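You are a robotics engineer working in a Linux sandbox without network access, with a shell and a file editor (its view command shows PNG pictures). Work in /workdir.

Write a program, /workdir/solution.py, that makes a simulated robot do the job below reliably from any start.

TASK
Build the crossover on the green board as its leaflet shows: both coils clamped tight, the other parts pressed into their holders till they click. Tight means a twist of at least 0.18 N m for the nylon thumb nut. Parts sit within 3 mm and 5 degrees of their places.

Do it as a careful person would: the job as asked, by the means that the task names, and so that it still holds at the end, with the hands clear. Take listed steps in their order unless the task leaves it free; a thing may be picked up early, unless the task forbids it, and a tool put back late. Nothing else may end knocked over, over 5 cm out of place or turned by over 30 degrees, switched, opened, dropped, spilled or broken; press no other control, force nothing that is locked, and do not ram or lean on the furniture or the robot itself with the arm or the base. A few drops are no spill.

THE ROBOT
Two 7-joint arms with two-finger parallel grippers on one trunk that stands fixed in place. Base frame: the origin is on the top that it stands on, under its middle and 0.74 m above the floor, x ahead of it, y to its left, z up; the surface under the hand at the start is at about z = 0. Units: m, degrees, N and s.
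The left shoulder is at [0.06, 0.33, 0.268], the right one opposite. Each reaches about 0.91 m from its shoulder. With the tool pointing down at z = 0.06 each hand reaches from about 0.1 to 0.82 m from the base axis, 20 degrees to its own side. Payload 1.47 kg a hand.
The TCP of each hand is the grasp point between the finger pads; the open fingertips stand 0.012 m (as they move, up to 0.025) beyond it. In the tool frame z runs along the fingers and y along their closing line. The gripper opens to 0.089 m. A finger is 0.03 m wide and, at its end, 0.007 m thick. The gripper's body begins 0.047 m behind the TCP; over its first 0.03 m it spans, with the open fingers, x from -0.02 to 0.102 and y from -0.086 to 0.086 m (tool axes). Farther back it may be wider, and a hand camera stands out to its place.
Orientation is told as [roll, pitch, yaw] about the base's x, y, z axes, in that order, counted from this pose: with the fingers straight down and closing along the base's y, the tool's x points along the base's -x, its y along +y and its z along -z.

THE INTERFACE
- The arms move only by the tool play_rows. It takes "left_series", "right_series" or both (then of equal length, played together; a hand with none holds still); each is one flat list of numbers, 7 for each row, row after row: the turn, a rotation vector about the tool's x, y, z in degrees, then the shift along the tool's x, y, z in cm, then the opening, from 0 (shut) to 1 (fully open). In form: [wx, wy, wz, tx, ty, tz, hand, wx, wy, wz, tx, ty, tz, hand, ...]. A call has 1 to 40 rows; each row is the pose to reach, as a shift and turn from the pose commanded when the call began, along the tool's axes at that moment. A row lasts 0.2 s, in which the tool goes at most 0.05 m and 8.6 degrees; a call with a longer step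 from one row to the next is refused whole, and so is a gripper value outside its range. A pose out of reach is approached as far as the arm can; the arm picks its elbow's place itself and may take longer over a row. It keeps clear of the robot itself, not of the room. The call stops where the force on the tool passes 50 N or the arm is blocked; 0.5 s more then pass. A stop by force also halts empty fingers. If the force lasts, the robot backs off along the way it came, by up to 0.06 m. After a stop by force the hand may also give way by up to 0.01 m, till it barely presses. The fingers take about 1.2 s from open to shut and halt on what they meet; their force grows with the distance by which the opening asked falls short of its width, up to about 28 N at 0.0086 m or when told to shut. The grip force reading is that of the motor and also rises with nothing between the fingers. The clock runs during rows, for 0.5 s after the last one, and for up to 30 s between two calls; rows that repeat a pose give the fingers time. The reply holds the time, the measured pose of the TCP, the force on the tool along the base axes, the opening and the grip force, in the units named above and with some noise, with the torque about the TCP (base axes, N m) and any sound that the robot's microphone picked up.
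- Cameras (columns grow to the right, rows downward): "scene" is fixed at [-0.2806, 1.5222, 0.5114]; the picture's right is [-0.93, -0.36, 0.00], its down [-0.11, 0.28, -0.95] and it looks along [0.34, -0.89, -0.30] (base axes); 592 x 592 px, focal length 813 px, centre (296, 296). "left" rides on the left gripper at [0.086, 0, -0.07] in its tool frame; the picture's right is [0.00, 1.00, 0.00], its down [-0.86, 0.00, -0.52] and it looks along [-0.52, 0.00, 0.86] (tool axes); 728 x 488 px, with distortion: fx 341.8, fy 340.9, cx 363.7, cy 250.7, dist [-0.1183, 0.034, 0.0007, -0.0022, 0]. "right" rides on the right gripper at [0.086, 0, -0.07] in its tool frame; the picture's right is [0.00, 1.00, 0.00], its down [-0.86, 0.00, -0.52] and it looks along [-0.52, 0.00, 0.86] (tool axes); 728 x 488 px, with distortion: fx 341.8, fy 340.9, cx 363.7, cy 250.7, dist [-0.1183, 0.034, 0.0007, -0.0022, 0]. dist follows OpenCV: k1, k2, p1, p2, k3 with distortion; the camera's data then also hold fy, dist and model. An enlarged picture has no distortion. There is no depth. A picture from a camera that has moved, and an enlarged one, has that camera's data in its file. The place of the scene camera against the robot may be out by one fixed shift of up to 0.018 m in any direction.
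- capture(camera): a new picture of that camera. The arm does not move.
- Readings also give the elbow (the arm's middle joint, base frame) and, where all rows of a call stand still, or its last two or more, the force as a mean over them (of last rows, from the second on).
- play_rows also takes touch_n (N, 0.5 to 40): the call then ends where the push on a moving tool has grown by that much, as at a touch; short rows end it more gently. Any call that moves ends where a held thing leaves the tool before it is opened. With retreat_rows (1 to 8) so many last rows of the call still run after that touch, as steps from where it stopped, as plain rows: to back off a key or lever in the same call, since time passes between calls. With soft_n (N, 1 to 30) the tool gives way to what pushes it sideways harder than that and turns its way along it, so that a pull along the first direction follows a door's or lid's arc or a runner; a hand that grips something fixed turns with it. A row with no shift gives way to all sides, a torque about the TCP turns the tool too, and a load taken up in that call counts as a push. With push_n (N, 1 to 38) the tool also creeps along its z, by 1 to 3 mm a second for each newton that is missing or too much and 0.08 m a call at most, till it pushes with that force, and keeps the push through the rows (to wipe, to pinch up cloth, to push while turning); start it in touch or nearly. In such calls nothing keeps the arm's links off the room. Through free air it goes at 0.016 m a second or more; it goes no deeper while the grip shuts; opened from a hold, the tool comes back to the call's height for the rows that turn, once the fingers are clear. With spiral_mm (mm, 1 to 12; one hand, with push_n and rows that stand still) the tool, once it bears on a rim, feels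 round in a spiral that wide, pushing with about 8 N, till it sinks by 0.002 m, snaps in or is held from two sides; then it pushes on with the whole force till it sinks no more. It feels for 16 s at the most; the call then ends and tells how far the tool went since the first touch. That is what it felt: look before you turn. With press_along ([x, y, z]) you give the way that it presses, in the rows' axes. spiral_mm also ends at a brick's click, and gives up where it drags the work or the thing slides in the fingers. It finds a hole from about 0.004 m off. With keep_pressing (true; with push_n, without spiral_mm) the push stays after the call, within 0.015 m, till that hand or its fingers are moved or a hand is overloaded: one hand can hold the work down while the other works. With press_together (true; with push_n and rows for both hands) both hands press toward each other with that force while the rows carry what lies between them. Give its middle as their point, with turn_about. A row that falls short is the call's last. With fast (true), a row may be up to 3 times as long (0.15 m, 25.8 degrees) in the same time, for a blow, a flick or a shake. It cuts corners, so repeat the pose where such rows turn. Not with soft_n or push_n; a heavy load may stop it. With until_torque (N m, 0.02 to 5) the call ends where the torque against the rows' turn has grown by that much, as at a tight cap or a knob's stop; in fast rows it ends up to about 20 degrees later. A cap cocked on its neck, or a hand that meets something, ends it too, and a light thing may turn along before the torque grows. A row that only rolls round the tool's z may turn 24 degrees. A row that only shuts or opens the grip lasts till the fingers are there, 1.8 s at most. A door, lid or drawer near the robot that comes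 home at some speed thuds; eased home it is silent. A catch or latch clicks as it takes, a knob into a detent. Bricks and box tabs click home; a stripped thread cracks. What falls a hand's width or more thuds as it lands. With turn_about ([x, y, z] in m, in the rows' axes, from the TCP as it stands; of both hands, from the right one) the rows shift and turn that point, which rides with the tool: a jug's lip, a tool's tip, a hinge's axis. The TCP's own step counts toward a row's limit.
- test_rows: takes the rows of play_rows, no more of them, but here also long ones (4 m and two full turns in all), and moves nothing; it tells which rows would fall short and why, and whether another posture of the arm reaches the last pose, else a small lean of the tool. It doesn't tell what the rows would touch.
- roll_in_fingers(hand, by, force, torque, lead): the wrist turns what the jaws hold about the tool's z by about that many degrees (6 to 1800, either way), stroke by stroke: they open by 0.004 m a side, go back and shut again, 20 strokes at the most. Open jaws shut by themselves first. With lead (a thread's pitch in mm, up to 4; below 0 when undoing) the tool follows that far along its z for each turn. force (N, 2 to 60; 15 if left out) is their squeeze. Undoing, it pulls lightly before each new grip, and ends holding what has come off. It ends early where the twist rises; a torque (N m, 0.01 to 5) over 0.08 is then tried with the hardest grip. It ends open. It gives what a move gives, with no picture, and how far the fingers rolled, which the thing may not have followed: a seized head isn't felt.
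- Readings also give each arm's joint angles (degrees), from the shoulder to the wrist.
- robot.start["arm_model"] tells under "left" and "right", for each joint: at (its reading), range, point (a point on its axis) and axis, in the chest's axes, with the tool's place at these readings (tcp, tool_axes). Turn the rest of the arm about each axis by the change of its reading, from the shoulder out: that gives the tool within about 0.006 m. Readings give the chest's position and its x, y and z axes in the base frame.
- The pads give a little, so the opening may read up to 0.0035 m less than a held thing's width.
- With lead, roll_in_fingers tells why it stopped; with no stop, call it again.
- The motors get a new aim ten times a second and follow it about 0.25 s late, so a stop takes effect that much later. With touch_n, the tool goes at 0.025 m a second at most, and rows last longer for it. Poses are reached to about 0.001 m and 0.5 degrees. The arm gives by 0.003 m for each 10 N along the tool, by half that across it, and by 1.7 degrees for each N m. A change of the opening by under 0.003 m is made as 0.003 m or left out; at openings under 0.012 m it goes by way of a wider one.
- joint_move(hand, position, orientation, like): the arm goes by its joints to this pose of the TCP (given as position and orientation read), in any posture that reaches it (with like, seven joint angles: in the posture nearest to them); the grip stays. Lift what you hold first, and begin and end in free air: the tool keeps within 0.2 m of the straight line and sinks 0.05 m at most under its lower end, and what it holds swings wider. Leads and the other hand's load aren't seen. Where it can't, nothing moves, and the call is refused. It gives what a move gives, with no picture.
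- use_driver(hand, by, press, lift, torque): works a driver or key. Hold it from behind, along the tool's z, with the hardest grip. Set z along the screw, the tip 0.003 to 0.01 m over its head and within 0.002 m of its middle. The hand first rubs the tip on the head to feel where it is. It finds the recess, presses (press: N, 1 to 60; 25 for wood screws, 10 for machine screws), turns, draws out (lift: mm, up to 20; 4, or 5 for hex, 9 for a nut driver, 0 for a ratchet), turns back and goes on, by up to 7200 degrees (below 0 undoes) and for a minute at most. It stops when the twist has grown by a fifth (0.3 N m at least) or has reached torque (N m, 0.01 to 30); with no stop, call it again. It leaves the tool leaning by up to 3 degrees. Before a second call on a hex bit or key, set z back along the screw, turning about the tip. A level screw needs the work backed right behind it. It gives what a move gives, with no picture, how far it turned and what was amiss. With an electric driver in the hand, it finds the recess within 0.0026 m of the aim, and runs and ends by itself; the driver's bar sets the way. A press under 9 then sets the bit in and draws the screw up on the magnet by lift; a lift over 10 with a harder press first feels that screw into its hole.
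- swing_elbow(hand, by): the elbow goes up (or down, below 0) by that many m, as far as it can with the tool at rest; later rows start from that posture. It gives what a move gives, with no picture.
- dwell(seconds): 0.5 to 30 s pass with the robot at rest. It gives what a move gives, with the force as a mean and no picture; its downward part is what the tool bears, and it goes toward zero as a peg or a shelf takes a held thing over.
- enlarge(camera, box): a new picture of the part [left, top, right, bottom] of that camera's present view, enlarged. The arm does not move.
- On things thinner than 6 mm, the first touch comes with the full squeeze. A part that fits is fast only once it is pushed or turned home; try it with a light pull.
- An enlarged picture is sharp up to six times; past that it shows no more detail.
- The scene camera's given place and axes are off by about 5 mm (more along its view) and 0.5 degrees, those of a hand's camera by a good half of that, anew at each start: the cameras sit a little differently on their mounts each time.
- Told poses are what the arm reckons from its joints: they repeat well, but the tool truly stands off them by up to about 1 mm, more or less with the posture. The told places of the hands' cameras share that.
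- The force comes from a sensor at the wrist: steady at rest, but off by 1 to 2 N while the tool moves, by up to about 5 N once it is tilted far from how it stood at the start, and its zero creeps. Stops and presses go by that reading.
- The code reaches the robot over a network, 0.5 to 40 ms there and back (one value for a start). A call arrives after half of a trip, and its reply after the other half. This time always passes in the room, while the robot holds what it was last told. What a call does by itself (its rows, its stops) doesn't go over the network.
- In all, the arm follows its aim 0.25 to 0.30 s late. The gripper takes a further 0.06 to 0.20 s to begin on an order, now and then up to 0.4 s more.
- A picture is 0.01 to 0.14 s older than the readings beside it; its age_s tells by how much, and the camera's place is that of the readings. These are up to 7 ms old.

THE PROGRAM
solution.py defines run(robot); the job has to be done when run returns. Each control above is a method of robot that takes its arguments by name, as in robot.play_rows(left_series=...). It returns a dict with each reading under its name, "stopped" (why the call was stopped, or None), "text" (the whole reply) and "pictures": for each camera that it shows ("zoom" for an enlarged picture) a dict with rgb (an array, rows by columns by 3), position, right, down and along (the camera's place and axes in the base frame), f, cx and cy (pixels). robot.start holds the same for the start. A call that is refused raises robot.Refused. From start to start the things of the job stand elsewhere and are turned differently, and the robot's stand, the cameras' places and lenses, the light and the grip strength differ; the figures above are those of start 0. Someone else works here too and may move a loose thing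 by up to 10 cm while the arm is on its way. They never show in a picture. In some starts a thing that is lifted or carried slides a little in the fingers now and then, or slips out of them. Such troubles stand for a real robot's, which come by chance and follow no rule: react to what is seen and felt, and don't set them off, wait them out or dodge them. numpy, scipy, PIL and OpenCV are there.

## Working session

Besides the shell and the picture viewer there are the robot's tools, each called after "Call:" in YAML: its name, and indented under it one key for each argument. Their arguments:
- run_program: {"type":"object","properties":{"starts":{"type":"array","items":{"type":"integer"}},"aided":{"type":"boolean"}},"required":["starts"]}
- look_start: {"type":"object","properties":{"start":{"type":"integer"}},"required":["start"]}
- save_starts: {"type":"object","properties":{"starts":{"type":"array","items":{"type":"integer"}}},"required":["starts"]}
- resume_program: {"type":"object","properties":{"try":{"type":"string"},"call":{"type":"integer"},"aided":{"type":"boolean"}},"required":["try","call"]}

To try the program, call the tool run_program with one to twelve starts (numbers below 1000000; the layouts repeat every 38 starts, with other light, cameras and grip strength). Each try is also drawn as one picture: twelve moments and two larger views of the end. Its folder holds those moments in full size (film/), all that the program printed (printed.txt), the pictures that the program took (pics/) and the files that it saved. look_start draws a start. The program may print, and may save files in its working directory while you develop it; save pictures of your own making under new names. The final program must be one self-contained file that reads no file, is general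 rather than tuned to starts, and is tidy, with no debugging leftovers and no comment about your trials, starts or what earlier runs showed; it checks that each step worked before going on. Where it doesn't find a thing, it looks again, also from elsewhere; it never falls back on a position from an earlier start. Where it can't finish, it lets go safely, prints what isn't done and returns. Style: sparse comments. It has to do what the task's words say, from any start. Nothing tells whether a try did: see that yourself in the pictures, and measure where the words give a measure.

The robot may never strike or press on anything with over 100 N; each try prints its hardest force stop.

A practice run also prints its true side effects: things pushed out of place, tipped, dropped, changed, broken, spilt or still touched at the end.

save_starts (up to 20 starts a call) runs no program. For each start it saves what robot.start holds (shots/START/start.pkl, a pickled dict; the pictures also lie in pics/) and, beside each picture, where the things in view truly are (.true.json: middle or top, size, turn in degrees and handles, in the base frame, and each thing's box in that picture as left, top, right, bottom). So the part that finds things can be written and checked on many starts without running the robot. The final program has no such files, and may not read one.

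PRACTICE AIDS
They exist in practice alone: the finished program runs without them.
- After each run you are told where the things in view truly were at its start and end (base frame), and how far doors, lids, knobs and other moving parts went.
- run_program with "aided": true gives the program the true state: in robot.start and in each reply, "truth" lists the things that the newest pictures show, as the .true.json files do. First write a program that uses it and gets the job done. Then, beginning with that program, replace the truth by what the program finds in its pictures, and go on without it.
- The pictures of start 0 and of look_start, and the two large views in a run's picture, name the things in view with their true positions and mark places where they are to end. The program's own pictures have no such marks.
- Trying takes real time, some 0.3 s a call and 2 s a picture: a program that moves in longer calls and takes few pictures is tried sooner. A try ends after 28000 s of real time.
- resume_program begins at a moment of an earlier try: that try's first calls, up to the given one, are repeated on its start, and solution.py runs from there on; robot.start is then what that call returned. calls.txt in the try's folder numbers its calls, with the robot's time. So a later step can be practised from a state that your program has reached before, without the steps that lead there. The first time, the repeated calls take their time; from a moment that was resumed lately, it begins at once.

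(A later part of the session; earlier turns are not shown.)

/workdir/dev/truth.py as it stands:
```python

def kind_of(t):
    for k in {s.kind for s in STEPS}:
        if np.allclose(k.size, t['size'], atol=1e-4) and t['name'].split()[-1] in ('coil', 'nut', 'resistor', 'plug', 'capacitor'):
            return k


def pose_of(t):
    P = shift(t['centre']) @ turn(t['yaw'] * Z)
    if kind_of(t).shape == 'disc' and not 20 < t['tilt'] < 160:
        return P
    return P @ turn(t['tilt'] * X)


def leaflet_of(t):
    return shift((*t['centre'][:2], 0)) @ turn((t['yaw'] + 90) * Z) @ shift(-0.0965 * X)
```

```bash
cd /workdir && cat src/g_build.py; cat build.py; cat dev/log.py dev/watchlog.py dev/buildlog.py; cat lg.sh
```

```text
# ---------------------------------------------------------------- doing the job

class Builder(Watcher):
    def holder(self):
        return next((arm for arm in self.arms if arm.load), None)

    def fit(self, step):
        """Brings a part to its place, one move at a time from however things stand."""
        self.barred, misses = [], 0
        for _ in range(MOVES_PER_STEP):
            try:
                arm, seaters = self.holder(), self.seaters(step)
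                if not arm:
                    self.pick(step, seaters)
                    misses = 0
                    continue
                way = self.seating(arm, arm.hold, step) if misses < 2 and held_from_above(step.kind, arm.hold) else None
                holds = [hold for hold in taker_holds(step.kind, arm.hold, self.lean) if misses < 2
                         and self.seating(self.other(arm), hold, step)]
                if way:
                    return self.seat(way, step)
                if holds:
                    self.hand_over(arm, holds, step)
                else:
                    self.lay_down(arm, seaters)
            except Trouble as trouble:
                print(f'{step.label}: {trouble}')
                misses += 1
        raise Stuck(f'the {step.kind.name} could not be brought to {step.label}')

    def choose(self, step, seaters):
        things = self.candidates(step.kind)
        picks = [(self.onward_picks(thing, [thing.pose], seaters)[0], thing) for thing in things]
        picks = [pair for pair in picks if pair[0]]
        if picks:
            return min(picks, key=lambda pair: pair[0].way.cost)
        for thing in things:
            pick = self.relay_pick(thing, seaters)
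            if pick:
                return pick, thing
        for thing in things:
            thing.lost = True
        raise Trouble(f'no way to take hold of the {step.kind.name}')

    def pick(self, step, seaters):
        for _ in range(8):
            (way, hold), thing = self.choose(step, seaters)
            arm, width = way.arm, grip_width(step.kind, hold)
            self.hover(way)
            self.grip(arm, width + PLAY)
            self.sight(arm, thing)
            goal = self.regrasp(thing, way.goal, hold)
            if goal is not None:
                if self.can_descend(arm, goal, thing):
                    break
                self.barred.append((arm, goal))
        else:
            raise Trouble(f'the {step.kind.name} is not where it can be taken')
        above = shift((way.hover - way.goal)[:3, 3]) @ goal
        self.move_freely(arm, above)
        self.move(arm, goal, step=0.005, touch_n=5)
        if np.linalg.norm((arm.tool - goal)[:3, 3]) > 3 * MM:
            self.barred.append((arm, goal))
            self.grip(arm, arm.opening + 0.008)
            self.move_freely(arm, above)
            raise Trouble('the hand met something on its way down')
        tool = goal @ shift((inverse(goal) @ arm.tool)[:3, 3] * (1, 0, 1))
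        self.grip(arm, 0)
        part = squared(step.kind, goal @ inverse(hold), tool[:3, 1], arm.width)
        if part is None:
            self.grip(arm, max(arm.width, width) + PLAY)
            self.move_freely(arm, above)
            raise Trouble(f'the fingers did not close on the {step.kind.name}')
        arm.load, arm.hold = thing, plain_hold(step.kind, inverse(part) @ tool)
        self.move_freely(arm, above)

    def lay_down(self, arm, seaters):
        thing = arm.load
        self.inspect(arm)
        way = seaters and self.laying(arm, thing, arm.hold, seaters) or self.laying(arm, thing, arm.hold, None)
        if not way:
            raise Stuck(f'there is no room to lay the {thing.kind.name} down')
        self.hover(way)
        self.move_freely(arm, shift(0.03 * Z) @ way.goal)
        self.move(arm, shift(-0.01 * Z) @ way.goal, step=0.003, touch_n=3)
        self.release(arm, PLAY)
        thing.pose = settled(thing.kind, thing.pose, 0)
        self.move_freely(arm, way.hover)

    def release(self, arm, play):
        thing, arm.load = arm.load, None
        thing.pose = arm.tool @ inverse(arm.hold)
        self.grip(arm, arm.width + play)

    def hand_over(self, giver, holds, step):
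        thing, taker = giver.load, self.other(giver)
        offer, (way, hold) = self.exchange(giver, holds)
        self.hover(offer)
        self.grip(taker, thing.kind.size[1] + PLAY)
        self.hover(way)
        part = self.inspect_offer(giver, taker)
        holds = [fresh for fresh in taker_holds(thing.kind, giver.hold, self.lean) if np.allclose(fresh[:3, :3], hold[:3, :3])]
        if not holds:
            raise Trouble(f'the {thing.kind.name} has slid in the fingers')
        goal = part @ holds[0]
        above = goal @ shift(-np.linalg.norm((way.hover - way.goal)[:3, 3]) * Z)
        self.move_freely(taker, above)
        self.move(taker, goal, step=0.005, touch_n=4)
        hold = holds[0] @ shift((inverse(goal) @ taker.tool)[:3, 3] * (1, 0, 1))
        if hold[2, 3] - holds[0][2, 3] < 3 * MM:
            self.grip(taker, 0)
        self.check_load(giver)
        if abs(taker.width - thing.kind.size[1]) > 4 * MM:
            self.grip(taker, max(taker.width, thing.kind.size[1]) + PLAY)
            self.move_freely(taker, above)
            raise Trouble(f'the {taker.name} hand did not get hold of the {thing.kind.name}')
        self.release(giver, PLAY)
        taker.load, taker.hold = thing, hold
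        self.move_freely(giver, giver.aim @ shift(-0.06 * Z))

    def seat(self, way, step):
        arm, thing, kind = way.arm, way.arm.load, step.kind
        self.hover(way)
        self.inspect(arm, over_board=True)
        if not held_from_above(kind, arm.hold):
            raise Trouble(f'the {kind.name} has slid in the fingers')
        goals = [seat_pose(self.board, step) @ spin @ arm.hold for spin in spins(kind)]
        goal = max(goals, key=lambda goal: goal[:3, 0] @ arm.tool[:3, 0])
        above = shift((way.hover - way.goal)[:3, 3]) @ goal
        entry = RIM_HEIGHT.get(kind.shape, STUD_OVER_COIL + kind.size[2] * (kind is not NUT))
        self.move_freely(arm, shift((entry + 0.012) * Z) @ goal)
        self.clicked = False
        self.move(arm, shift(-3 * MM * Z) @ goal, step=0.002, touch_n=4)
        settle = self.screw_down if kind is NUT else self.slip_on if kind.shape == 'disc' else self.press_in
        try:
            settle(arm, goal, entry)
        except Trouble:
            self.move(arm, above)
            raise
        if arm.load:
            self.release(arm, 0.008)
        thing.pose, thing.seated = seat_pose(self.board, step), True
        self.move(arm, shift((above[2, 3] - arm.aim[2, 3]) * Z) @ arm.aim)

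    def feel_in(self, arm, goal, entry):
        if height_over(arm, goal) > entry - MM:
            self.press(arm, 9, pause=2, spiral_mm=4)

    def slip_on(self, arm, goal, entry):
        self.feel_in(arm, goal, entry)
        if height_over(arm, goal) > 1.5 * MM:
            self.move(arm, shift(-(height_over(arm, goal) + 3 * MM) * Z) @ arm.aim, step=0.003, touch_n=9)
        if height_over(arm, goal) > 2.5 * MM:
            raise Trouble('the coil does not go over its stud')

    def screw_down(self, arm, goal, entry):
        self.feel_in(arm, goal, entry)
        if height_over(arm, goal) > entry - MM:
            raise Trouble('the nut does not find its stud')
        nut, arm.load, start = arm.load, None, arm.tool
        for _ in range(6):
            tight = 'torque asked' in self.roll(arm, 1800, torque=NUT_TORQUE)
            sunk = -height_over(arm, start)
            if tight and sunk > 3.5 * MM:
                return
            if tight or sunk > entry:
                break
        if not tight:
            self.move(arm, start)
        for _ in range(4):
            self.roll(arm, -1800)
            if abs(arm.width - NUT.size[0]) < 4 * MM:
                arm.load, arm.opening = nut, 0
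                raise Trouble('the nut does not run down its thread')
        raise Stuck('the nut neither gets tight nor comes off')

    def roll(self, arm, degrees, **limit):
        reply = self.call('roll_in_fingers', hand=arm.name, by=degrees, lead=float(np.sign(degrees)), **limit)
        arm.aim, arm.opening = arm.tool, arm.width
        return reply['stopped'] or ''

    def press_in(self, arm, goal, entry):
        for force in (12, 26, 35):
            if self.clicked:
                break
            if force > 12 and height_over(arm, goal) > entry - 3.5 * MM:
                self.press(arm, force, pause=2, spiral_mm=4)
            else:
                self.press(arm, force)
        if not self.clicked:
            raise Trouble(f'the {arm.load.kind.name} does not click home')

    def wind_up(self):
        try:
            if self.holder():
                self.lay_down(self.holder(), None)
            for arm in self.arms:
                self.park(arm)
        except (Stuck, Trouble) as why:
            print(f'The hands are not put away: {why}')


def height_over(arm, goal):
    return arm.tool[2, 3] - goal[2, 3]


def run(robot):
    builder, left = Builder(robot), list(STEPS)
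    try:
        builder.survey()
        while left:
            builder.fit(left[0])
            left.pop(0)
    except (Stuck, Trouble) as why:
        print(f'Stopped: {why}. Not done:', ', '.join(f'{step.kind.name} at {step.label}' for step in left))
    builder.wind_up()
import sys
mode=sys.argv[1]
S=lambda *f:''.join(open('/workdir/'+x).read() for x in f)
core=('src/a_head.py','src/b_arm.py','src/c_vision.py','src/d_motion.py','src/e_plan.py','src/f_watch.py')
if mode=='dev':
    s=S(*core,'dev/truth.py','dev/log.py','dev/watchlog.py','src/g_build.py','dev/buildlog.py',*sys.argv[2:])
if mode=='final':
    s=S(*core,'src/g_build.py')
open('/workdir/solution.py','w').write(s)
compile(s,'solution.py','exec')

import pickle, json, time, os
LOG = open('log.txt', 'w', buffering=1)
def say(*a): LOG.write(' '.join(map(str, a)) + '\n')
np.set_printoptions(precision=1, suppress=True, linewidth=200)
_call = Mover.call
def logged_call(self, control, **k):
    r = _call(self, control, **k)
    if control in ('capture', 'enlarge'): return r
    h = k.get('hand') or ('left' if 'left_series' in k else 'right'); a = self.arms[h == 'right']
    ex = [l for l in r['text'].split('\n') if not l.startswith(('t:', 'left_', 'right_', 'chest', 'left joints allow', 'right joints allow', 'stops so far'))]
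    say('%6.1f' % r['t'], control[:5], h[0], {x: v for x, v in k.items() if x in ('touch_n', 'push_n', 'spiral_mm', 'by', 'soft_n')} or '', a.tool[:3, 3] * 1000, 'F', a.force, 'w%.1f' % (a.width * 1000), 'g%.0f' % r[h + '_grip_force'], np.degrees(a.joints).round().astype(int).tolist() if control[0] == 'j' else '', ' | '.join(ex)[:260])
    return r
Mover.call = logged_call
NPIC = [0]
def keep(self, arm, r, tag, **more):
    os.makedirs('data', exist_ok=True); tr = r.get('truth')
    if isinstance(tr, dict): tr = tr['things']
    pickle.dump(dict(pic=list(r['pictures'].values())[0], arm=arm.name, tool=arm.tool, tag=tag, joints=[a.joints for a in self.arms], widths=[a.width for a in self.arms], tools=[a.tool for a in self.arms], holds=[a.hold if a.load else None for a in self.arms], truth=tr, **more), open('data/%03d_%s.pkl' % (NPIC[0], tag), 'wb'))
    say('   pic', NPIC[0], tag); NPIC[0] += 1
    return tr


# development only: logs what the watcher finds against the truth
def _wrap(cls, name):
    def deco(f):
        old = getattr(cls, name)
        setattr(cls, name, lambda self, *a, **k: f(old, self, *a, **k))
    return deco
TAG = ['survey', {}]; TRUTH = [None]; SEEN = []
def nearest_true(kind, M):
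    return min([t for t in (TRUTH[0] or []) if kind_of(t) is kind], key=lambda t: np.linalg.norm(M[:3, 3] - t['centre']), default=None)
def versus(kind, M, axes=np.eye(3)):
    t = nearest_true(kind, M)
    if not t: return 'no truth'
    P = pose_of(t); e = (M[:3, 3] - t['centre']) @ axes * 1000
    dz = np.degrees(np.arccos(np.clip(P[:3, 2] @ M[:3, 2], -1, 1))); dy = np.degrees(np.arccos(np.clip(P[:3, 1] @ M[:3, 1], -1, 1)))
    tilt = np.degrees(np.arccos(np.clip(M[2, 2], -1, 1)))
    return 'err %s dz%.0f dy%.0f tilt %.0f/%s%s' % (e, dz, dy if kind.shape == 'box' else 0, tilt, t['tilt'], ' BIGERR' if np.linalg.norm(e) > 3.5 else '')
@_wrap(Watcher, 'look')
def _(old, self, arm):
    r = self.robot.capture(camera=arm.name); TRUTH[0] = keep(self, arm, r, TAG[0], mounts=[a.mount for a in self.arms], board=self.board, **TAG[1])
    for t in TRUTH[0] or []:
        if TAG[0] == 'survey' and not any(o['name'] == t['name'] and np.allclose(o['centre'], t['centre'], atol=.005) for o in SEEN): SEEN.append(t)
    return View(r['pictures'][arm.name], arm, self.arms)
@_wrap(Watcher, 'look_at_board')
def _(old, self, *a):
    TAG[:] = 'board', {}; return old(self, *a)
@_wrap(Watcher, 'survey')
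def _(old, self):
    pickle.dump({k: v for k, v in self.robot.start.items() if k != 'pictures'}, open('start.pkl', 'wb'))
    old(self); json.dump(SEEN, open('seen.json', 'w')); TRUTH[0] = SEEN
    pickle.dump([dict(mount=a.mount, table_chroma=a.table_chroma, board=self.board) for a in self.arms], open('calib.pkl', 'wb'))
    pickle.dump(dict(scenery=[tuple(s) for s in self.scenery], clutter=self.clutter.__dict__, board=self.board, things=[(t.kind.name, t.pose, t.lost, t.surety) for t in self.things]), open('world.pkl', 'wb'))
    say('BOARD', self.board[:3, 3] * 1000, rotation_of(self.board), 'leaflet', bool(self.scenery), 'cpu %.0f' % time.process_time())
    for t in self.things: say('  THING', t.kind.name, t.pose[:3, 3] * 1000, 'LOST' if t.lost else versus(t.kind, t.pose), 'sure %.0f' % t.surety)
@_wrap(Watcher, 'search')
def _(old, self, thing):
    TAG[:] = 'search', dict(kind=thing.kind.name, guess=thing.pose); say('   SEARCH', thing.kind.name, thing.pose[:3, 3] * 1000)
    old(self, thing); say('   FOUND' if not thing.lost else '   NOTFOUND', thing.pose[:3, 3] * 1000, versus(thing.kind, thing.pose), nearest_true(thing.kind, thing.pose))
@_wrap(Watcher, 'accept')
def _(old, self, thing, find):
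    before = thing.pose; old(self, thing, find)
    if TAG[0] != 'board': say('   accept', thing.kind.name, 'merit %.2f sure %.0f' % (find.merit, thing.surety), versus(thing.kind, thing.pose), 'MOVED %.0f' % (apart(before, thing.pose) * 1000) if apart(before, thing.pose) > .006 else '')
@_wrap(Watcher, 'sight')
def _(old, self, arm, thing):
    TAG[:] = 'sight', dict(kind=thing.kind.name, guess=thing.pose); old(self, arm, thing)
_fit_held = fit_held
def fit_held(view, kind, matrix, tool):
    M, q = _fit_held(view, kind, matrix, tool); d = (M - matrix)[:3, 3] @ tool[:3, :3] * 1000
    say('   held q%.2f' % q, 'slid', d, 'rot', rotation_of(inverse(tool) @ M @ inverse(matrix) @ tool), 'SLID' if np.linalg.norm(d) > 3 else '')
    return M, q
@_wrap(Watcher, 'inspect')
def _(old, self, arm, over_board=False):
    TAG[:] = 'seat' if over_board else 'held', dict(kind=arm.load.kind.name, guess=arm.tool @ inverse(arm.hold)); B = self.board
    old(self, arm, over_board); say('   inhand', arm.load.kind.name, versus(arm.load.kind, arm.tool @ inverse(arm.hold), arm.tool[:3, :3]), 'board', (self.board - B)[:2, 3] * 1000)
@_wrap(Watcher, 'inspect_offer')
def _(old, self, giver, taker):
    TAG[:] = 'offer', dict(kind=giver.load.kind.name, guess=giver.tool @ inverse(giver.hold))
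    try: return old(self, giver, taker)
    finally: say('   offer', giver.load.kind.name, versus(giver.load.kind, giver.tool @ inverse(giver.hold), giver.tool[:3, :3]), 'sure %.0f' % giver.load.surety)
_print = print
def print(*a):
    _print(*a); say('PRINT', *a)


@_wrap(Builder, 'fit')
def _(old, self, step):
    say('STEP', step.label, step.kind.name, 'cpu %.0f' % time.process_time()); return old(self, step)
@_wrap(Builder, 'wind_up')
def _(old, self):
    old(self); say('END cpu %.0f' % time.process_time())
#!/bin/bash
# lg.sh run from to
grep -v "   pic " runs/$1/log.txt | sed 's/: the force on the tool changed.*/ T/;s/  */ /g' | awk -v a=$2 -v b=${3:-99999} '{if($1+0>0)t=$1} t>=a && t<=b' | cut -c1-${W:-200}
```

```bash
cd /workdir && cat src/c_vision.py
```

```text
# ---------------------------------------------------------------- pictures

MARGIN = 50
NEAR = np.ones((5, 5), np.uint8)
BEVEL = {'disc': 0.0001, 'box': 0.00023, 'can': 0.001}
HUB = (0.018, 0.018, 0.004)
COMPASS = np.array([heading(yaw)[:2] for yaw in np.arange(0, 360, 22.5)])
HALF_TURN = np.array([turn(yaw * Z) for yaw in range(0, 180, 6)])
TABLE, GREY, GREEN, BLUE, RED, ORANGE, YELLOW = range(7)
# Each hue as logarithms of red and blue over green, counted from the table's.
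PALETTE = {
    TABLE: [(0, 0), (0.04, -0.08)],
    GREY: [(-0.14, 0.25)],
    GREEN: [(-0.38, 0.07), (-0.7, -0.08)],
    BLUE: [(-0.3, 0.62), (-0.55, 0.82)],
    RED: [(0.3, 0.17), (0.7, 0.03), (1.2, 0.08)],
    ORANGE: [(0.27, -0.22), (0.45, -0.6), (0.52, -1.1)],
    YELLOW: [(-0.08, -0.45), (0, -0.8), (0.08, -1.2)],
}


def sample(image, pixels):
    grid = np.float32(pixels).reshape(-1, pixels.shape[-2], 2)
    values = cv2.remap(image, grid, None, cv2.INTER_LINEAR if image.dtype == np.float32 else cv2.INTER_NEAREST)
    return values.reshape(pixels.shape[:-1] + image.shape[2:])


def grown(mask, pixels):
    brush = cv2.getStructuringElement(cv2.MORPH_ELLIPSE, (2 * abs(pixels) + 1,) * 2)
    return (cv2.dilate if pixels > 0 else cv2.erode)(np.uint8(mask), brush) > 0


class View:
    """A picture from a hand's camera, without distortion."""

    def __init__(self, picture, arm, arms):
        self.arm, self.tool, rgb = arm, arm.tool, picture['rgb']
        self.focal = np.array([picture['f'], picture.get('fy', picture['f'])])
        self.centre = np.array([picture['cx'], picture['cy']])
        self.filled = np.ones(rgb.shape[:2], np.uint8)
        if 'dist' in picture:
            lens = np.vstack([np.c_[np.diag(self.focal), self.centre], Z])
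            size = tuple(side + 2 * MARGIN for side in rgb.shape[1::-1])
            maps = cv2.initUndistortRectifyMap(lens, np.array(picture['dist']), None,
                                               lens + np.outer(X + Y, MARGIN * Z), size, cv2.CV_32FC1)
            rgb = cv2.remap(rgb, *maps, cv2.INTER_CUBIC, borderMode=cv2.BORDER_REPLICATE)
            self.filled, self.centre = cv2.remap(self.filled, *maps, cv2.INTER_NEAREST), self.centre + MARGIN
        self.values = cv2.GaussianBlur(np.float32(rgb) + 12, (0, 0), 0.8)
        self.tones = np.log(self.values)
        self.balls = [each.balls(each.joints[None], each.width) for each in arms]
        self.fixed, self.masks = TRUNK + arms[0].pedestal + arms[1].pedestal, {}

    @property
    def camera(self):
        return self.tool @ self.arm.mount

    @property
    def eye(self):
        return self.camera[:3, 3]

    def project(self, points):
        local = placed(inverse(self.camera), points)
        return local[..., :2] / np.maximum(local[..., 2:], 0.01) * self.focal + self.centre

    def on_level(self, pixels, height):
        rays = np.insert((pixels - self.centre) / self.focal, 2, 1, -1) @ self.camera[:3, :3].T
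        return self.eye + rays * (height - self.eye[2]) / np.minimum(rays[..., 2:], -0.01)

    def cover(self, solids):
        mask = np.zeros_like(self.filled)
        for solid in solids:
            points = placed(solid.pose, corners(solid))
            points = points[(points - self.eye) @ self.camera[:3, 2] > 0.02]
            if len(points) > 2:
                cv2.fillConvexPoly(mask, cv2.convexHull(np.int32(self.project(points) * 8)), 1, shift=3)
        return mask > 0

    @cached_property
    def shown(self):
        """Where the picture is not taken up by the robot."""
        mask = self.filled & ~self.cover(self.fixed)
        for middles, radii in self.balls:
            depths = (middles[0] - self.eye) @ self.camera[:3, 2]
            for pixel, radius, depth in zip(self.project(middles[0]), radii, depths):
                if depth > radius + 0.02:
                    cv2.circle(mask, np.int32(pixel), int(self.focal[0] * (radius + 2 * MM) / depth), 0, -1)
        return mask

    @cached_property
    def steps(self):
        """Gradients of the tones, with their angles doubled so that both ways across an edge count alike."""
        level = cv2.dilate(self.values, NEAR) + cv2.erode(self.values, NEAR)
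        right, down = (cv2.Sobel(self.values, -1, *order, scale=1 / 4) / level for order in ((1, 0), (0, 1)))
        return np.dstack([(right ** 2 - down ** 2).mean(2), 2 * (right * down).mean(2)])

    @cached_property
    def steepness(self):
        return np.sqrt(cv2.magnitude(self.steps[..., 0], self.steps[..., 1]))

    @cached_property
    def edges(self):
        """A pyramid of the edges, in which weak and strong ones peak alike."""
        peaks = cv2.dilate(self.steepness, NEAR)
        levels = [self.steps / (peaks[..., None] ** 2 + 0.018 ** 2)]
        while len(levels) < 5:
            levels.append(cv2.pyrDown(levels[-1]))
        return levels

    @cached_property
    def chroma(self):
        return self.tones[..., ::2] - self.tones[..., 1:2]

    @cached_property
    def hues(self):
        hues, colours = zip(*[(hue, colour) for hue, colours in PALETTE.items() for colour in colours])
        red, blue = cv2.split(self.chroma - self.arm.table_chroma)
        return np.uint8(hues)[np.argmin([(red - r) ** 2 + (blue - b) ** 2 for r, b in colours], 0)]

    @cached_property
    def light(self):
        """Brightness, counted from that of the table nearby."""
        bright, table = self.tones.max(2), np.float32(self.hues == TABLE) + 1e-3
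        sums = [cv2.GaussianBlur(cv2.resize(image, None, fx=1 / 8, fy=1 / 8, interpolation=cv2.INTER_AREA), (0, 0), 4)
                for image in (bright * table, table)]
        return bright - cv2.resize(sums[0] / sums[1], bright.shape[::-1])


# ---------------------------------------------------------------- fitting shapes to edges

def ring(radius, height, count=48):
    angles = np.linspace(0, 2 * np.pi, count + 1)
    return np.c_[radius * np.cos(angles), radius * np.sin(angles), np.full(count + 1, height)]


def corners(solid):
    if solid.round:
        return np.vstack([ring(solid.round, side * solid.half[2], 24) for side in (1, -1)])
    return np.array(list(product((1, -1), repeat=3))) * solid.half


def pieces(line):
    return np.stack([line[:-1], line[1:]], 1)


def straight(start, end, pitch):
    return pieces(np.linspace(start, end, int(np.linalg.norm(end - start) / pitch) + 4)[1:-1])


def outline(solid, eye, pitch=0.002):
    """The edges of a solid that face the eye, in short pieces."""
    eye, half, lines = placed(inverse(solid.pose), eye), solid.half, []
    if solid.round:
        for side in (1, -1):
            arcs = pieces(ring(solid.round, side * half[2], int(2 * np.pi * solid.round / pitch) + 8))
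            lines.append(arcs[(side * eye[2] > half[2]) | (arcs.mean(1)[:, :2] @ eye[:2] > solid.round ** 2)])
            swing = side * np.arccos(solid.round / max(np.hypot(*eye[:2]), solid.round))
            foot = solid.round * heading(np.degrees(np.arctan2(eye[1], eye[0]) + swing))
            lines.append(straight(foot - half * Z, foot + half * Z, pitch)[:None if swing else 0])
    else:
        for axis, *sides in product(range(3), (1, -1), (1, -1)):
            outward, way = np.roll((0, *sides), axis), np.roll(X, axis)
            if (outward * eye > half).any():
                lines.append(straight((outward - way) * half, (outward + way) * half, pitch))
    return placed(solid.pose, np.vstack(lines))


def polygon(*points):
    return np.vstack([np.linspace(start, end, 4)[:-1] for start, end in zip(points, points[1:])] + [points[-1]]) * MM


def fittings(kind):
    """Outlines of the holes and metal pieces on a part, each with the normal of its face."""
    length, depth, height = np.array(kind.size) / 2
    if kind.shape == 'disc':
        holes = [(ring(0.0028 if kind is NUT else 0.0033, side * height, 12), side * Z) for side in (1, -1)]
        return holes + [(ring(HUB[0] / 2, -height, 24), -Z)] * (kind is NUT)
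    if kind.shape == 'can':
        return [(ring(length - 0.0025, height, 32), Z)]
    contact = polygon((0, 3, 2), (0, 3, 6), (0, -3, 6), (0, -3, 2))
    lines = [(contact + (side * length, 0, -height), side * X) for side in (1, -1)]
    for x in (0.006, -0.006) if kind is PLUG else ():
        hole = polygon((-2.75, 0, 0), (2.75, 0, 0), (2.75, 0, 5.5), (-2.75, 0, 5.5), (-2.75, 0, 0))
        lines += [(hole + (x, depth, 0), Y), (ring(0.0026, height + 0.0003, 10) + x * X, Z)]
    return lines


def lettering(kind):
    """Points in the band of print on a part, each with the normal of its face."""
    length, depth, height = kind.size
    if kind.shape == 'can':
        return [(normal * length / 2 + (0.16 * height + z) * Z, normal) for normal in ring(1, 0, 40) for z in (MM, -MM)]
    spots = product((1, -1), np.arange(-0.3 * length, 0.3 * length, 0.0015), (MM, -MM)) if kind is not PLUG else ()
    return [((x, side * depth / 2, 0.23 * height + z), side * Y) for side, x, z in spots]


def part_edges(kind, matrix, eye, plain):
    """The edges of a part that face the eye; when plain, without the marks that tell which way round it is."""
    local, size = placed(inverse(matrix), eye), np.array(kind.size)
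    if kind is NUT:
        edges = outline(block(shift(HUB[2] / 2 * Z), size - (0.001, 0.001, HUB[2]), True), local)
    else:
        edges = outline(block(np.eye(4), size - 2 * BEVEL[kind.shape] * (Z if kind.shape == 'can' else 1), kind.shape != 'box'), local)
    if kind.shape == 'can':
        near = (np.abs(edges[..., 2] * np.sign(local[2]) - size[2] / 2 + BEVEL['can']) < 1e-6).all(1) & (abs(local[2]) > size[2] / 2)
        edges[near] *= 1 + 2 * BEVEL['can'] * np.array((-1, -1, 1)) / size
    if not plain or kind.shape == 'disc':
        edges = np.vstack([edges] + [pieces(line) for line, normal in fittings(kind) if unit(local - line[0]) @ normal > 0.2])
    return placed(matrix, edges)


def alike(kind):
    """Turns that change which way round a part is, and leave its outline as it is."""
    return [np.eye(4), turn(180 * Y), turn(180 * Z), turn(180 * X)][:4 if kind is PLUG else 2]


def mark_evidence(view, kind, matrix):
    """Counts the print and fittings that show where this pose has them, less those that are missing."""
    marks = lettering(kind) + [(point, normal) for line, normal in fittings(kind) for point in line]
    points, normals = (np.array(column) for column in zip(*marks))
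    facing = (unit(placed(inverse(matrix), view.eye) - points) * normals).sum(1)
    pixels = view.project(placed(matrix, points))
    scale = view.focal[0] * MM / np.linalg.norm(view.eye - matrix[:3, 3])
    near = pixels + scale / 4 * COMPASS[::2, None]
    weights = np.clip(2 * facing - 0.5, 0, 1) * sample(view.filled, pixels)
    seen, shine = np.clip(sample(view.steepness, near).max(0) / 0.04 - 1, -0.5, 1), 0
    if kind.shape == 'can':
        red, top = view.tones[..., 0], normals[:, 2] > 0
        crest = np.linalg.norm(sample(view.edges[0], near), axis=2).max(0)
        seen[top], weights[top] = np.clip(5 * crest[top] - 3, -1, seen[top]), weights[top] * (facing[top] > 0.6)
        disc = sample(red, view.project(placed(matrix, points[top] * (0.5, 0.5, 1)))).mean()
        sleeve = np.median(sample(red, pixels[~top & (facing > facing[~top].max() - 0.5)]))
        shine = 12 * np.clip((disc - sleeve) / 0.3 - 1, -1, 1) * np.interp(facing[-1], (0.1, 0.3, 0.6, 0.7), (0, 1, 1, 0))
    return (seen @ weights * min(scale / 2, 1) + shine) * min(scale / 2, 1)


def directed(views, kind, matrix, bias=0):
    """Of the poses that look alike in shape, the one that the marks bear out, and by how much."""
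    if kind.shape == 'disc':
        return matrix, np.inf
    evidence = [sum(mark_evidence(view, kind, matrix @ flip) for view in views) for flip in alike(kind)]
    evidence[0] += bias
    best, second = np.argsort(evidence)[:-3:-1]
    return matrix @ alike(kind)[best], evidence[best] - evidence[second]


def rims(board, margin=0.0):
    solids = []
    for kind, _, place in STEPS:
        if kind.shape != 'disc':
            rim, height = 2 * (RIM_WIDTH[kind.shape] + margin), RIM_HEIGHT[kind.shape]
            size = (kind.size[1] + rim, kind.size[0] + rim, height)
            solids.append(block(board @ shift(place + height / 2 * Z), size, kind.shape == 'can'))
    return solids


def board_edges(board, eye):
    sheet = block(board, (*np.multiply(BOARD_HALF, 2), 0))
    mouths = [block(solid.pose @ shift(solid.half * Z), solid.half * (2, 2, 0), solid.round > 0) for solid in rims(board, -0.003)]
    tops = [outline(solid, placed(solid.pose, Z), 0.004) for solid in [sheet] + mouths]
    return np.vstack(tops + [outline(solid, eye, 0.004) for solid in rims(board)])


def evolve(merit, size, count, rounds):
    """The offset, in standard deviations, at which a merit is greatest."""
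    random, mean, root = np.random.default_rng(0), np.zeros(size), np.eye(size)
    for number in range(rounds):
        tries = mean + random.normal(size=(count * (1 if number else 3), size)) @ root.T
        best = tries[np.argsort(-merit(tries, root))[:count // 8]]
        root = np.linalg.cholesky((best - mean).T @ (best - mean) / len(best) + 1e-8 * np.eye(size))
        mean = best.mean(0)
    return mean


def align(sights, spread, caution=0.003, count=160, rounds=16):
    """Small moves that lay edges onto those in the pictures, and how well they then lie.

    A sight is a view, the edges' pieces and the frames in which they may move. For each frame the
    spread gives how far, as three shifts and three turns.
    """
    spread, fits = np.ravel(spread), []
    for view, edges, frames in sights:
        points, ends = edges.mean(1), view.project(edges)
        pixels, (right, down) = view.project(points), (ends[:, 1] - ends[:, 0]).T
        moves = [np.broadcast_to(axis, points.shape) if shifts else np.cross(np.radians(axis), points - matrix[:3, 3])
                 for matrix in frames for shifts in (True, False) for axis in matrix[:3, :3].T]
        slopes = [(view.project(points + 1e-3 * far * move) - pixels) * 1e3 for far, move in zip(spread, moves) if far]
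        facing = np.c_[down ** 2 - right ** 2, -2 * right * down] / (np.hypot(right, down)[:, None] + 1e-6)
        if len(edges):
            fits.append((view, np.float32(pixels), np.float32(slopes).reshape(len(slopes), -1), np.float32(facing)))
    length = sum(np.linalg.norm(facing, axis=1).sum() for *_, facing in fits) + 1e-6

    def agreement(tries, root):
        total = np.zeros(len(tries))
        for view, pixels, slopes, facing in fits:
            level = int(np.clip(np.log2(np.sqrt(((root.T @ slopes) ** 2).sum(0).mean()) + 1e-6), 0, 4))
            moved = pixels + (np.float32(tries) @ slopes).reshape(len(tries), -1, 2)
            total += sample(view.edges[level], moved / 2 ** level).reshape(len(tries), -1) @ facing.ravel() * 1.6 ** level
        return total / length

    size = np.count_nonzero(spread)
    best = evolve(lambda tries, root: agreement(tries, root) - caution * (tries ** 2).sum(1), size, count, rounds)
    offsets = np.zeros(len(spread))
    offsets[spread > 0] = best * spread[spread > 0]
    return [shift(row[:3]) @ turn(row[3:]) for row in offsets.reshape(-1, 6)], agreement(best[None], np.zeros((size, size)))[0]


def in_sight(view, edges, solids=()):
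    return edges[sample(view.shown & ~view.cover(solids), view.project(edges.mean(1))) > 0]


# ---------------------------------------------------------------- finding things

def ground(xs, ys, pitch):
    return np.dstack(np.meshgrid(np.arange(*xs, pitch), np.arange(*ys, pitch), 0, indexing='ij'))


def readings(views, image, points):
    """What each view's image holds at some points; NaN where it does not show them."""
    values = []
    for view in views:
        pixels = view.project(points)
        value = np.float32(sample(image(view), pixels))
        value[sample(view.shown, pixels) == 0] = np.nan
        values.append(value)
    return np.array(values)


def share(values):
    """Mean over the views that show a point."""
    return np.nansum(values, 0) / np.maximum(np.isfinite(values).sum(0), 1)


def table_chroma(views):
    colours = readings(views, lambda view: view.chroma, ground((0.1, 0.45), (-0.35, 0.35), 0.01)).reshape(-1, 2)
    middle = np.nanmedian(colours, 0)
    return np.median(colours[np.linalg.norm(colours - middle, axis=1) < 0.1], 0)


def on_table(far, swing):
    return far, far, 0, 0, 0, swing


def fit_board(views, board, spread, solids=()):
    (move,), quality = align([(view, in_sight(view, board_edges(board, view.eye), solids), [board]) for view in views], spread, 0)
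    return board @ move, quality


def find_board(views):
    cells = ground((0, 0.7), (-0.7, 0.7), 0.005) + BOARD_TOP * Z
    green = share(readings(views, lambda view: np.uint8(view.hues == GREEN), cells)) > 0.3
    count, labels, stats, _ = cv2.connectedComponentsWithStats(np.uint8(grown(grown(green, 3), -3)))
    if count < 2:
        return None
    patch = cells[labels == 1 + stats[1:, cv2.CC_STAT_AREA].argmax()]
    middle, (first, second), yaw = cv2.minAreaRect(np.float32(patch[:, :2]))
    guesses = [shift((*middle, BOARD_TOP)) @ turn((yaw + 90 * (first > second) + half) * Z) for half in (0, 180)]
    board, quality = max((fit_board(views, guess, on_table(0.008, 3)) for guess in guesses), key=lambda fit: fit[1])
    return board if quality > 0.15 else None


def calibrate(arm, views, board, solids, swing):
    """Finds how an arm's camera sits on its mount from views of the board; returns where they show the board."""
    for part in (1, 0.5, 0.25):
        sights = [(view, in_sight(view, board_edges(board, view.eye), solids), [board, view.camera]) for view in views]
        spread = part * np.array([on_table(0.003, swing), (0.002,) * 3 + (0.3,) * 3])
        (move, slip), _ = align(sights, spread, 0, 240, 26)
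        board, arm.mount = board @ move, arm.mount @ inverse(slip)
    return board


def find_leaflet(views, board):
    """The frame at the middle of the leaflet's foot, if it stands behind the board."""
    half, lean = LEAFLET_SIZE[0] / 2, turn(LEAFLET_LEAN * Y)
    border = np.array([(0, y, 0.012) for y in np.linspace(-half, half, 16)[1:-1]]
                      + [(0, y, z) for y in (0.012 - half, half - 0.012) for z in np.linspace(0.02, 0.12, 6)])
    beside = np.vstack([border[:14] * (1, 1, 0) - 0.012 * X, placed(lean, border[14:] * (1, 1.12, 1))])
    points = np.vstack([placed(lean, border), beside])
    guess = shift(board[:3, 3] * (1, 1, 0) + 0.2 * X)

    def foot(offset):
        return guess @ shift((0.05 * offset[0], 0.1 * offset[1], 0)) @ turn(8 * offset[2] * Z)

    def merit(tries, _=None):
        hues = readings(views, lambda view: view.hues, np.array([placed(foot(offset), points) for offset in tries]))
        wanted = np.repeat([GREY, TABLE], len(border))
        return share(np.where(np.isnan(hues), np.nan, hues == wanted)).mean(1)

    best = evolve(merit, 3, 200, 10)
    return foot(best) if merit([best])[0] > 0.75 else None


def resting(kind):
    """Ways in which a part can rest on the table, leaving out those that look alike."""
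    return [shift(reach_along(kind, rest, Z) * Z) @ rest for rest in (turn(90 * X), np.eye(4), turn(90 * Y))[:2 + (kind.shape == 'box')]]


def coloured(view, colour):
    """Where a view has the colour of a kind of part."""
    if colour not in view.masks:
        hues, light = view.hues, view.light
        if colour == 'white':
            mask = (hues == GREY) & (light > 0.1)
        elif colour == 'black':
            mask = (hues == GREY) & (light < 0.1) | (light < -1)
        elif colour == 'coil':
            mask = (hues == GREY) | (hues == ORANGE) | (light < -1)
        else:
            mask = hues == {'green': GREEN, 'blue': BLUE, 'red': RED, 'orange': ORANGE, 'yellow': YELLOW}[colour]
        view.masks[colour] = np.uint8(grown(grown(mask, 2), -2))
    return view.masks[colour]


def guesses(view, kind, solids):
    """Poses that would explain the blots of a part's colour in a view, each with its misfit."""
    mask = grown(grown(coloured(view, kind.colour) & view.shown & ~view.cover(solids), -1), 1)
    shape, found = corners(solid_of(kind, np.eye(4))), []
    for contour in cv2.findContours(np.uint8(mask), cv2.RETR_EXTERNAL, cv2.CHAIN_APPROX_SIMPLE)[0]:
        extent = (contour[:, 0] @ COMPASS.T).max(0) + 0.5
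        middle = extent @ COMPASS / 8
        place = view.on_level(middle, 0.01)
        scale = view.focal[0] / ((place - view.eye) @ view.camera[:3, 2])
        if scale < 400 or not 0.5 < 2 * (extent - COMPASS @ middle).max() / scale / np.linalg.norm(kind.size) < 1.4:
            continue
        for rest in resting(kind):
            place = view.on_level(middle, rest[2, 3]) * (1, 1, 0)
            poses = shift(place) @ HALF_TURN @ rest
            errors = extent - (view.project(shape @ poses[:, :3, :3].transpose(0, 2, 1) + poses[:, None, :3, 3]) @ COMPASS.T).max(1)
            misfits = (errors - errors @ COMPASS @ COMPASS.T / 8).std(1) / scale + np.abs(errors.mean(1)) / scale / 2
            if misfits.min() < 0.004:
                found.append((misfits.min(), poses[misfits.argmin()]))
    return found


def colour_match(view, kind, matrix):
    """How much of the part's colour there is inside its outline, and how much table around it."""
    inside = view.project(placed(matrix, np.array(list(product((-0.3, -0.1, 0.1, 0.3), repeat=3))) * kind.size))
    border = view.project(placed(matrix, corners(solid_of(kind, np.eye(4))))) - inside.mean(0)
    around = inside.mean(0) + 1.35 * (border @ COMPASS.T).max(0)[:, None] * COMPASS
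    mask = coloured(view, kind.colour)
    return (sample(mask, inside).mean() - sample(mask & view.shown, around).mean(),
            (sample(view.hues, around) == TABLE).mean())


def shows(view, kind, matrix, solids=()):
    pixels = view.project(placed(matrix, corners(solid_of(kind, np.eye(4)))))
    return sample(view.shown & ~view.cover(solids), pixels).mean() > 0.7


def fit_part(views, kind, matrix, spread, tool=None):
    """A part's pose near the given one, and how well the views bear it out. With a tool, the spread is in its axes."""
    def refine(matrix, part):
        pivot = pose(np.eye(3) if tool is None else tool[:3, :3], matrix[:3, 3])
        sights = [(view, part_edges(kind, matrix, view.eye, tool is None), [pivot]) for view in views]
        if tool is None:
            sights = [(view, in_sight(view, edges), frames) for view, edges, frames in sights]
        (move,), quality = align(sights, part * np.array(spread), count=32 * np.count_nonzero(spread), rounds=12)
        return pivot @ move @ inverse(pivot) @ matrix, quality

    return max(refine(matrix, 0.3), refine(refine(matrix, 1)[0], 0.3), key=lambda fit: fit[1])


def fit_resting(views, kind, matrix):
    swings = kind.shape == 'box' or abs(matrix[2, 2]) < 0.5
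    matrix, quality = fit_part(views, kind, matrix, on_table(0.004, 8 * swings))
    return matrix, quality, *np.mean([colour_match(view, kind, matrix) for view in views], 0)


def fit_held(view, kind, matrix, tool):
    """A held part's pose; it is taken to have turned, or to have moved along the line of sight, only on good evidence."""
    moved, quality = fit_part([view], kind, matrix, (0.004, 0.001, 0.004, 0, 0, 0), tool)
    turned, better = fit_part([view], kind, matrix, (0.004, 0.001, 0.004, 3, 6, 3), tool)
    turned = nearest_alike(kind, turned, matrix)
    if better > quality + 0.03 and np.linalg.norm(rotation_of(inverse(matrix) @ turned)) > 3.5:
        moved, quality = turned, better
    ray, stiffness = unit(moved[:3, 3] - view.eye), np.array((1, 1, 0.15))
    back = (ray * stiffness) @ (matrix - moved)[:3, 3] / ((ray * stiffness) @ ray + 0.4)
    return shift(ray * back) @ moved, quality


def nearest_on_ray(eye, point, other_eye, other_point):
    ways = np.column_stack([point - eye, other_eye - other_point])
    return eye + ways[:, 0] * np.linalg.lstsq(ways, other_eye - eye, rcond=None)[0][0]


# ---------------------------------------------------------------- other things on the table

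def bare_table(view, known):
    """Where a view shows the table, or known things that lie low on it."""
    plain = (view.hues == TABLE) & (np.abs(view.chroma[..., 0] - view.arm.table_chroma[0]) < 0.13) & (view.shown > 0)
    plain = grown(grown(plain & ~grown(view.steepness > 0.045, 1), -1), 1)
    _, labels, stats, _ = cv2.connectedComponentsWithStats(np.uint8(plain), connectivity=4)
    areas = np.r_[0, stats[1:, cv2.CC_STAT_AREA]]
    return np.uint8(grown((areas > areas.max() / 2)[labels], 2) | view.cover(known))


class Clutter:
    """The space through which no view sees the table, as heights over a grid."""
    CELL = 0.01
    LEVELS = (np.arange(40) + 0.5) * CELL

    def __init__(self, views, known):
        self.cells = ground((0, 0.7), (-0.9, 0.9), self.CELL)
        masks = {view: bare_table(view, known) for view in views}
        self.bare = share(readings(views, masks.get, self.cells)) > 0
        self.heights, standing = np.zeros(self.bare.shape), ~self.bare
        for level in self.LEVELS[self.LEVELS < SURVEY_FLOOR]:
            seen = readings(views, masks.get, self.cells + level * Z)
            standing &= np.isfinite(seen).any(0) & (share(seen) == 0)
            self.heights += standing * self.CELL
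        self.heights *= grown(grown(self.heights > 0, -1), 2)
        self.room = None

    def clear(self, solids):
        near = distances(self.cells, solids).min(-1) < 0.015
        if self.heights[near].any():
            self.heights[near], self.room = 0, None

    def gaps(self, points):
        if self.room is None:
            self.room = (distance_transform_edt(self.LEVELS > self.heights[..., None]) - 0.5) * self.CELL
        index = (points - self.cells[0, 0] - self.LEVELS[0] * Z) / self.CELL
        return map_coordinates(self.room, np.moveaxis(index, -1, 0), order=1, mode='nearest')
```

```bash
cd /workdir && cat dev/offline.py; python3 build.py dev && python3 dev/undefined.py
```

```text
# offline planner check on all layouts (kinematics only)
import sys,pickle,time,json,types
sys.path.insert(0,'/workdir')
src=''.join(open('/workdir/src/'+f).read() for f in('a_head.py','b_arm.py','c_vision.py','d_motion.py','e_plan.py'))
exec(src)
exec(open('/workdir/dev/truth.py').read())
np.set_printoptions(precision=3,suppress=True,linewidth=150)
P=Planner
def fake_clutter(c):
    k=Clutter.__new__(Clutter); k.cells=ground((0,.7),(-.9,.9),.01); r=k.cells-c.board[:3,3]; H=np.zeros(r.shape[:2])
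    for x,y,sx,sy,h in ((.085,-.41,.054,.054,.04),(.165,-.465,.054,.054,.04),(.08,-.505,.054,.054,.04),(-.035,-.455,.1,.13,.11),(-.02,-.73,.15,.33,.24),(.15,-.73,.13,.31,.2),(.334,-.73,.2,.42,.28),(0,1.12,2,1,.28)):
        H[(abs(r[...,0]-x)<sx/2)&(abs(r[...,1]-y)<sy/2)]=h
    k.heights,k.bare,k.room=H,H==0,None; return k
def load(s):
    st=pickle.load(open(f'/workdir/shots/{s}/start.pkl','rb'));c=P(types.SimpleNamespace(start=st));c.floor=0
    th=json.load(open(f'/workdir/dev/layouts/{s}.json'))
    for t in th:
        k=kind_of(t)
        if k: c.things.append(Thing(k,pose_of(t)))
        if t['name']=='crossover board': c.board=shift((*t['centre'][:2],BOARD_TOP))
        if t['name']=='crossover leaflet': c.scenery=leaflet_solids(leaflet_of(t))
    for a in c.arms:a.joints=a.rest
    if c.board is not None: c.clutter=fake_clutter(c)
    return c
LAST=[0]
import os
def rt(c,a,q):
    LAST[0]=(a.name,q)
    for k,m in enumerate(TRANSIT_GAPS):
        try: r=c.route(a,q,m,k==0); return '+'*(len(r)-1)+'#'*k
        except NoWay:
            if k==3: raise
def go(c,way):
    o=c.other(way.arm);n=''
    if not o.load and abs(o.joints-o.rest).max()>.15: n=rt(c,o,o.rest).replace('+','');o.joints=o.rest
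    r=rt(c,way.arm,way.joints);way.arm.joints=way.joints;return n+r+('F' if abs(way.joints[4])>2.1 else '')
if __name__=='__main__':
  for s in map(int,sys.argv[1:]):
    c=load(s);out=[];t0=time.process_time()
    if c.board is None: print(s,'no board');continue
    for step in STEPS:
        S=c.seaters(step);o=step.label+':'
        ts=[t for t in c.things if t.kind is step.kind and not t.seated]
        if not ts: out.append(o+'missing');continue
        if not S: out.append(o+'NOSEAT');continue
        try:
          for it in range(3):
            ps=[(c.onward_picks(t,[t.pose],S)[0],t) for t in ts];ps=[p for p in ps if p[0]]
            pick,t=min(ps,key=lambda p:p[0].way.cost) if ps else (c.relay_pick(ts[0],S),ts[0])
            if not pick: o+='NOPICK%s'%t.pose[:2,3];break
            a=pick.way.arm;o+=a.name[0]+go(c,pick.way);a.width=grip_width(t.kind,pick.hold);a.load,a.hold=t,pick.hold
            if not ps:
                w=c.laying(a,t,a.hold,S);o+='~%d'%np.degrees(np.arccos(-pick.way.goal[2,2]-1e-9))+go(c,w);t.pose=w.goal@inverse(a.hold);a.load=None;continue
            if a.hold[2,2]>-.9:
                b=c.other(a);H=[h for h in taker_holds(t.kind,a.hold,c.lean) if c.seating(b,h,step)]
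                off,tk=c.exchange(a,H);o+='x'*(1+[p[2] for p in EXCHANGE_PLACES].index(round((off.goal@inverse(a.hold))[2,3],2)))+go(c,off)+go(c,tk.way);b.load,b.hold=t,tk.hold;a.load=None
                b.joints=b.follow(tk.way.goal[None],b.joints[None])[0][0];a.joints=a.follow((off.goal@shift(-.06*Z))[None],a.joints[None])[0][0];a=b
            o+='s'+go(c,c.seating(a,a.hold,step));a.load=None;t.seated=True;t.pose=seat_pose(c.board,step);break
        except Trouble as e:
            o+='!'+str(e).replace(' ','_'); pickle.dump(([a.joints for a in c.arms],LAST[0]),open('/tmp/last.pkl','wb'))
            if os.environ.get('STOP'): raise
            for a in c.arms:a.load=None;a.joints=a.rest
        out.append(o)
    print(s,'%.0fs'%(time.process_time()-t0),' '.join(out),flush=True)
undefined [] []
unused ['leaflet_of']
```

```bash
cd /workdir && (nohup python3 dev/offline.py $(seq 0 37) > /tmp/off.txt 2>&1 &)
```

```text
(no output)
```

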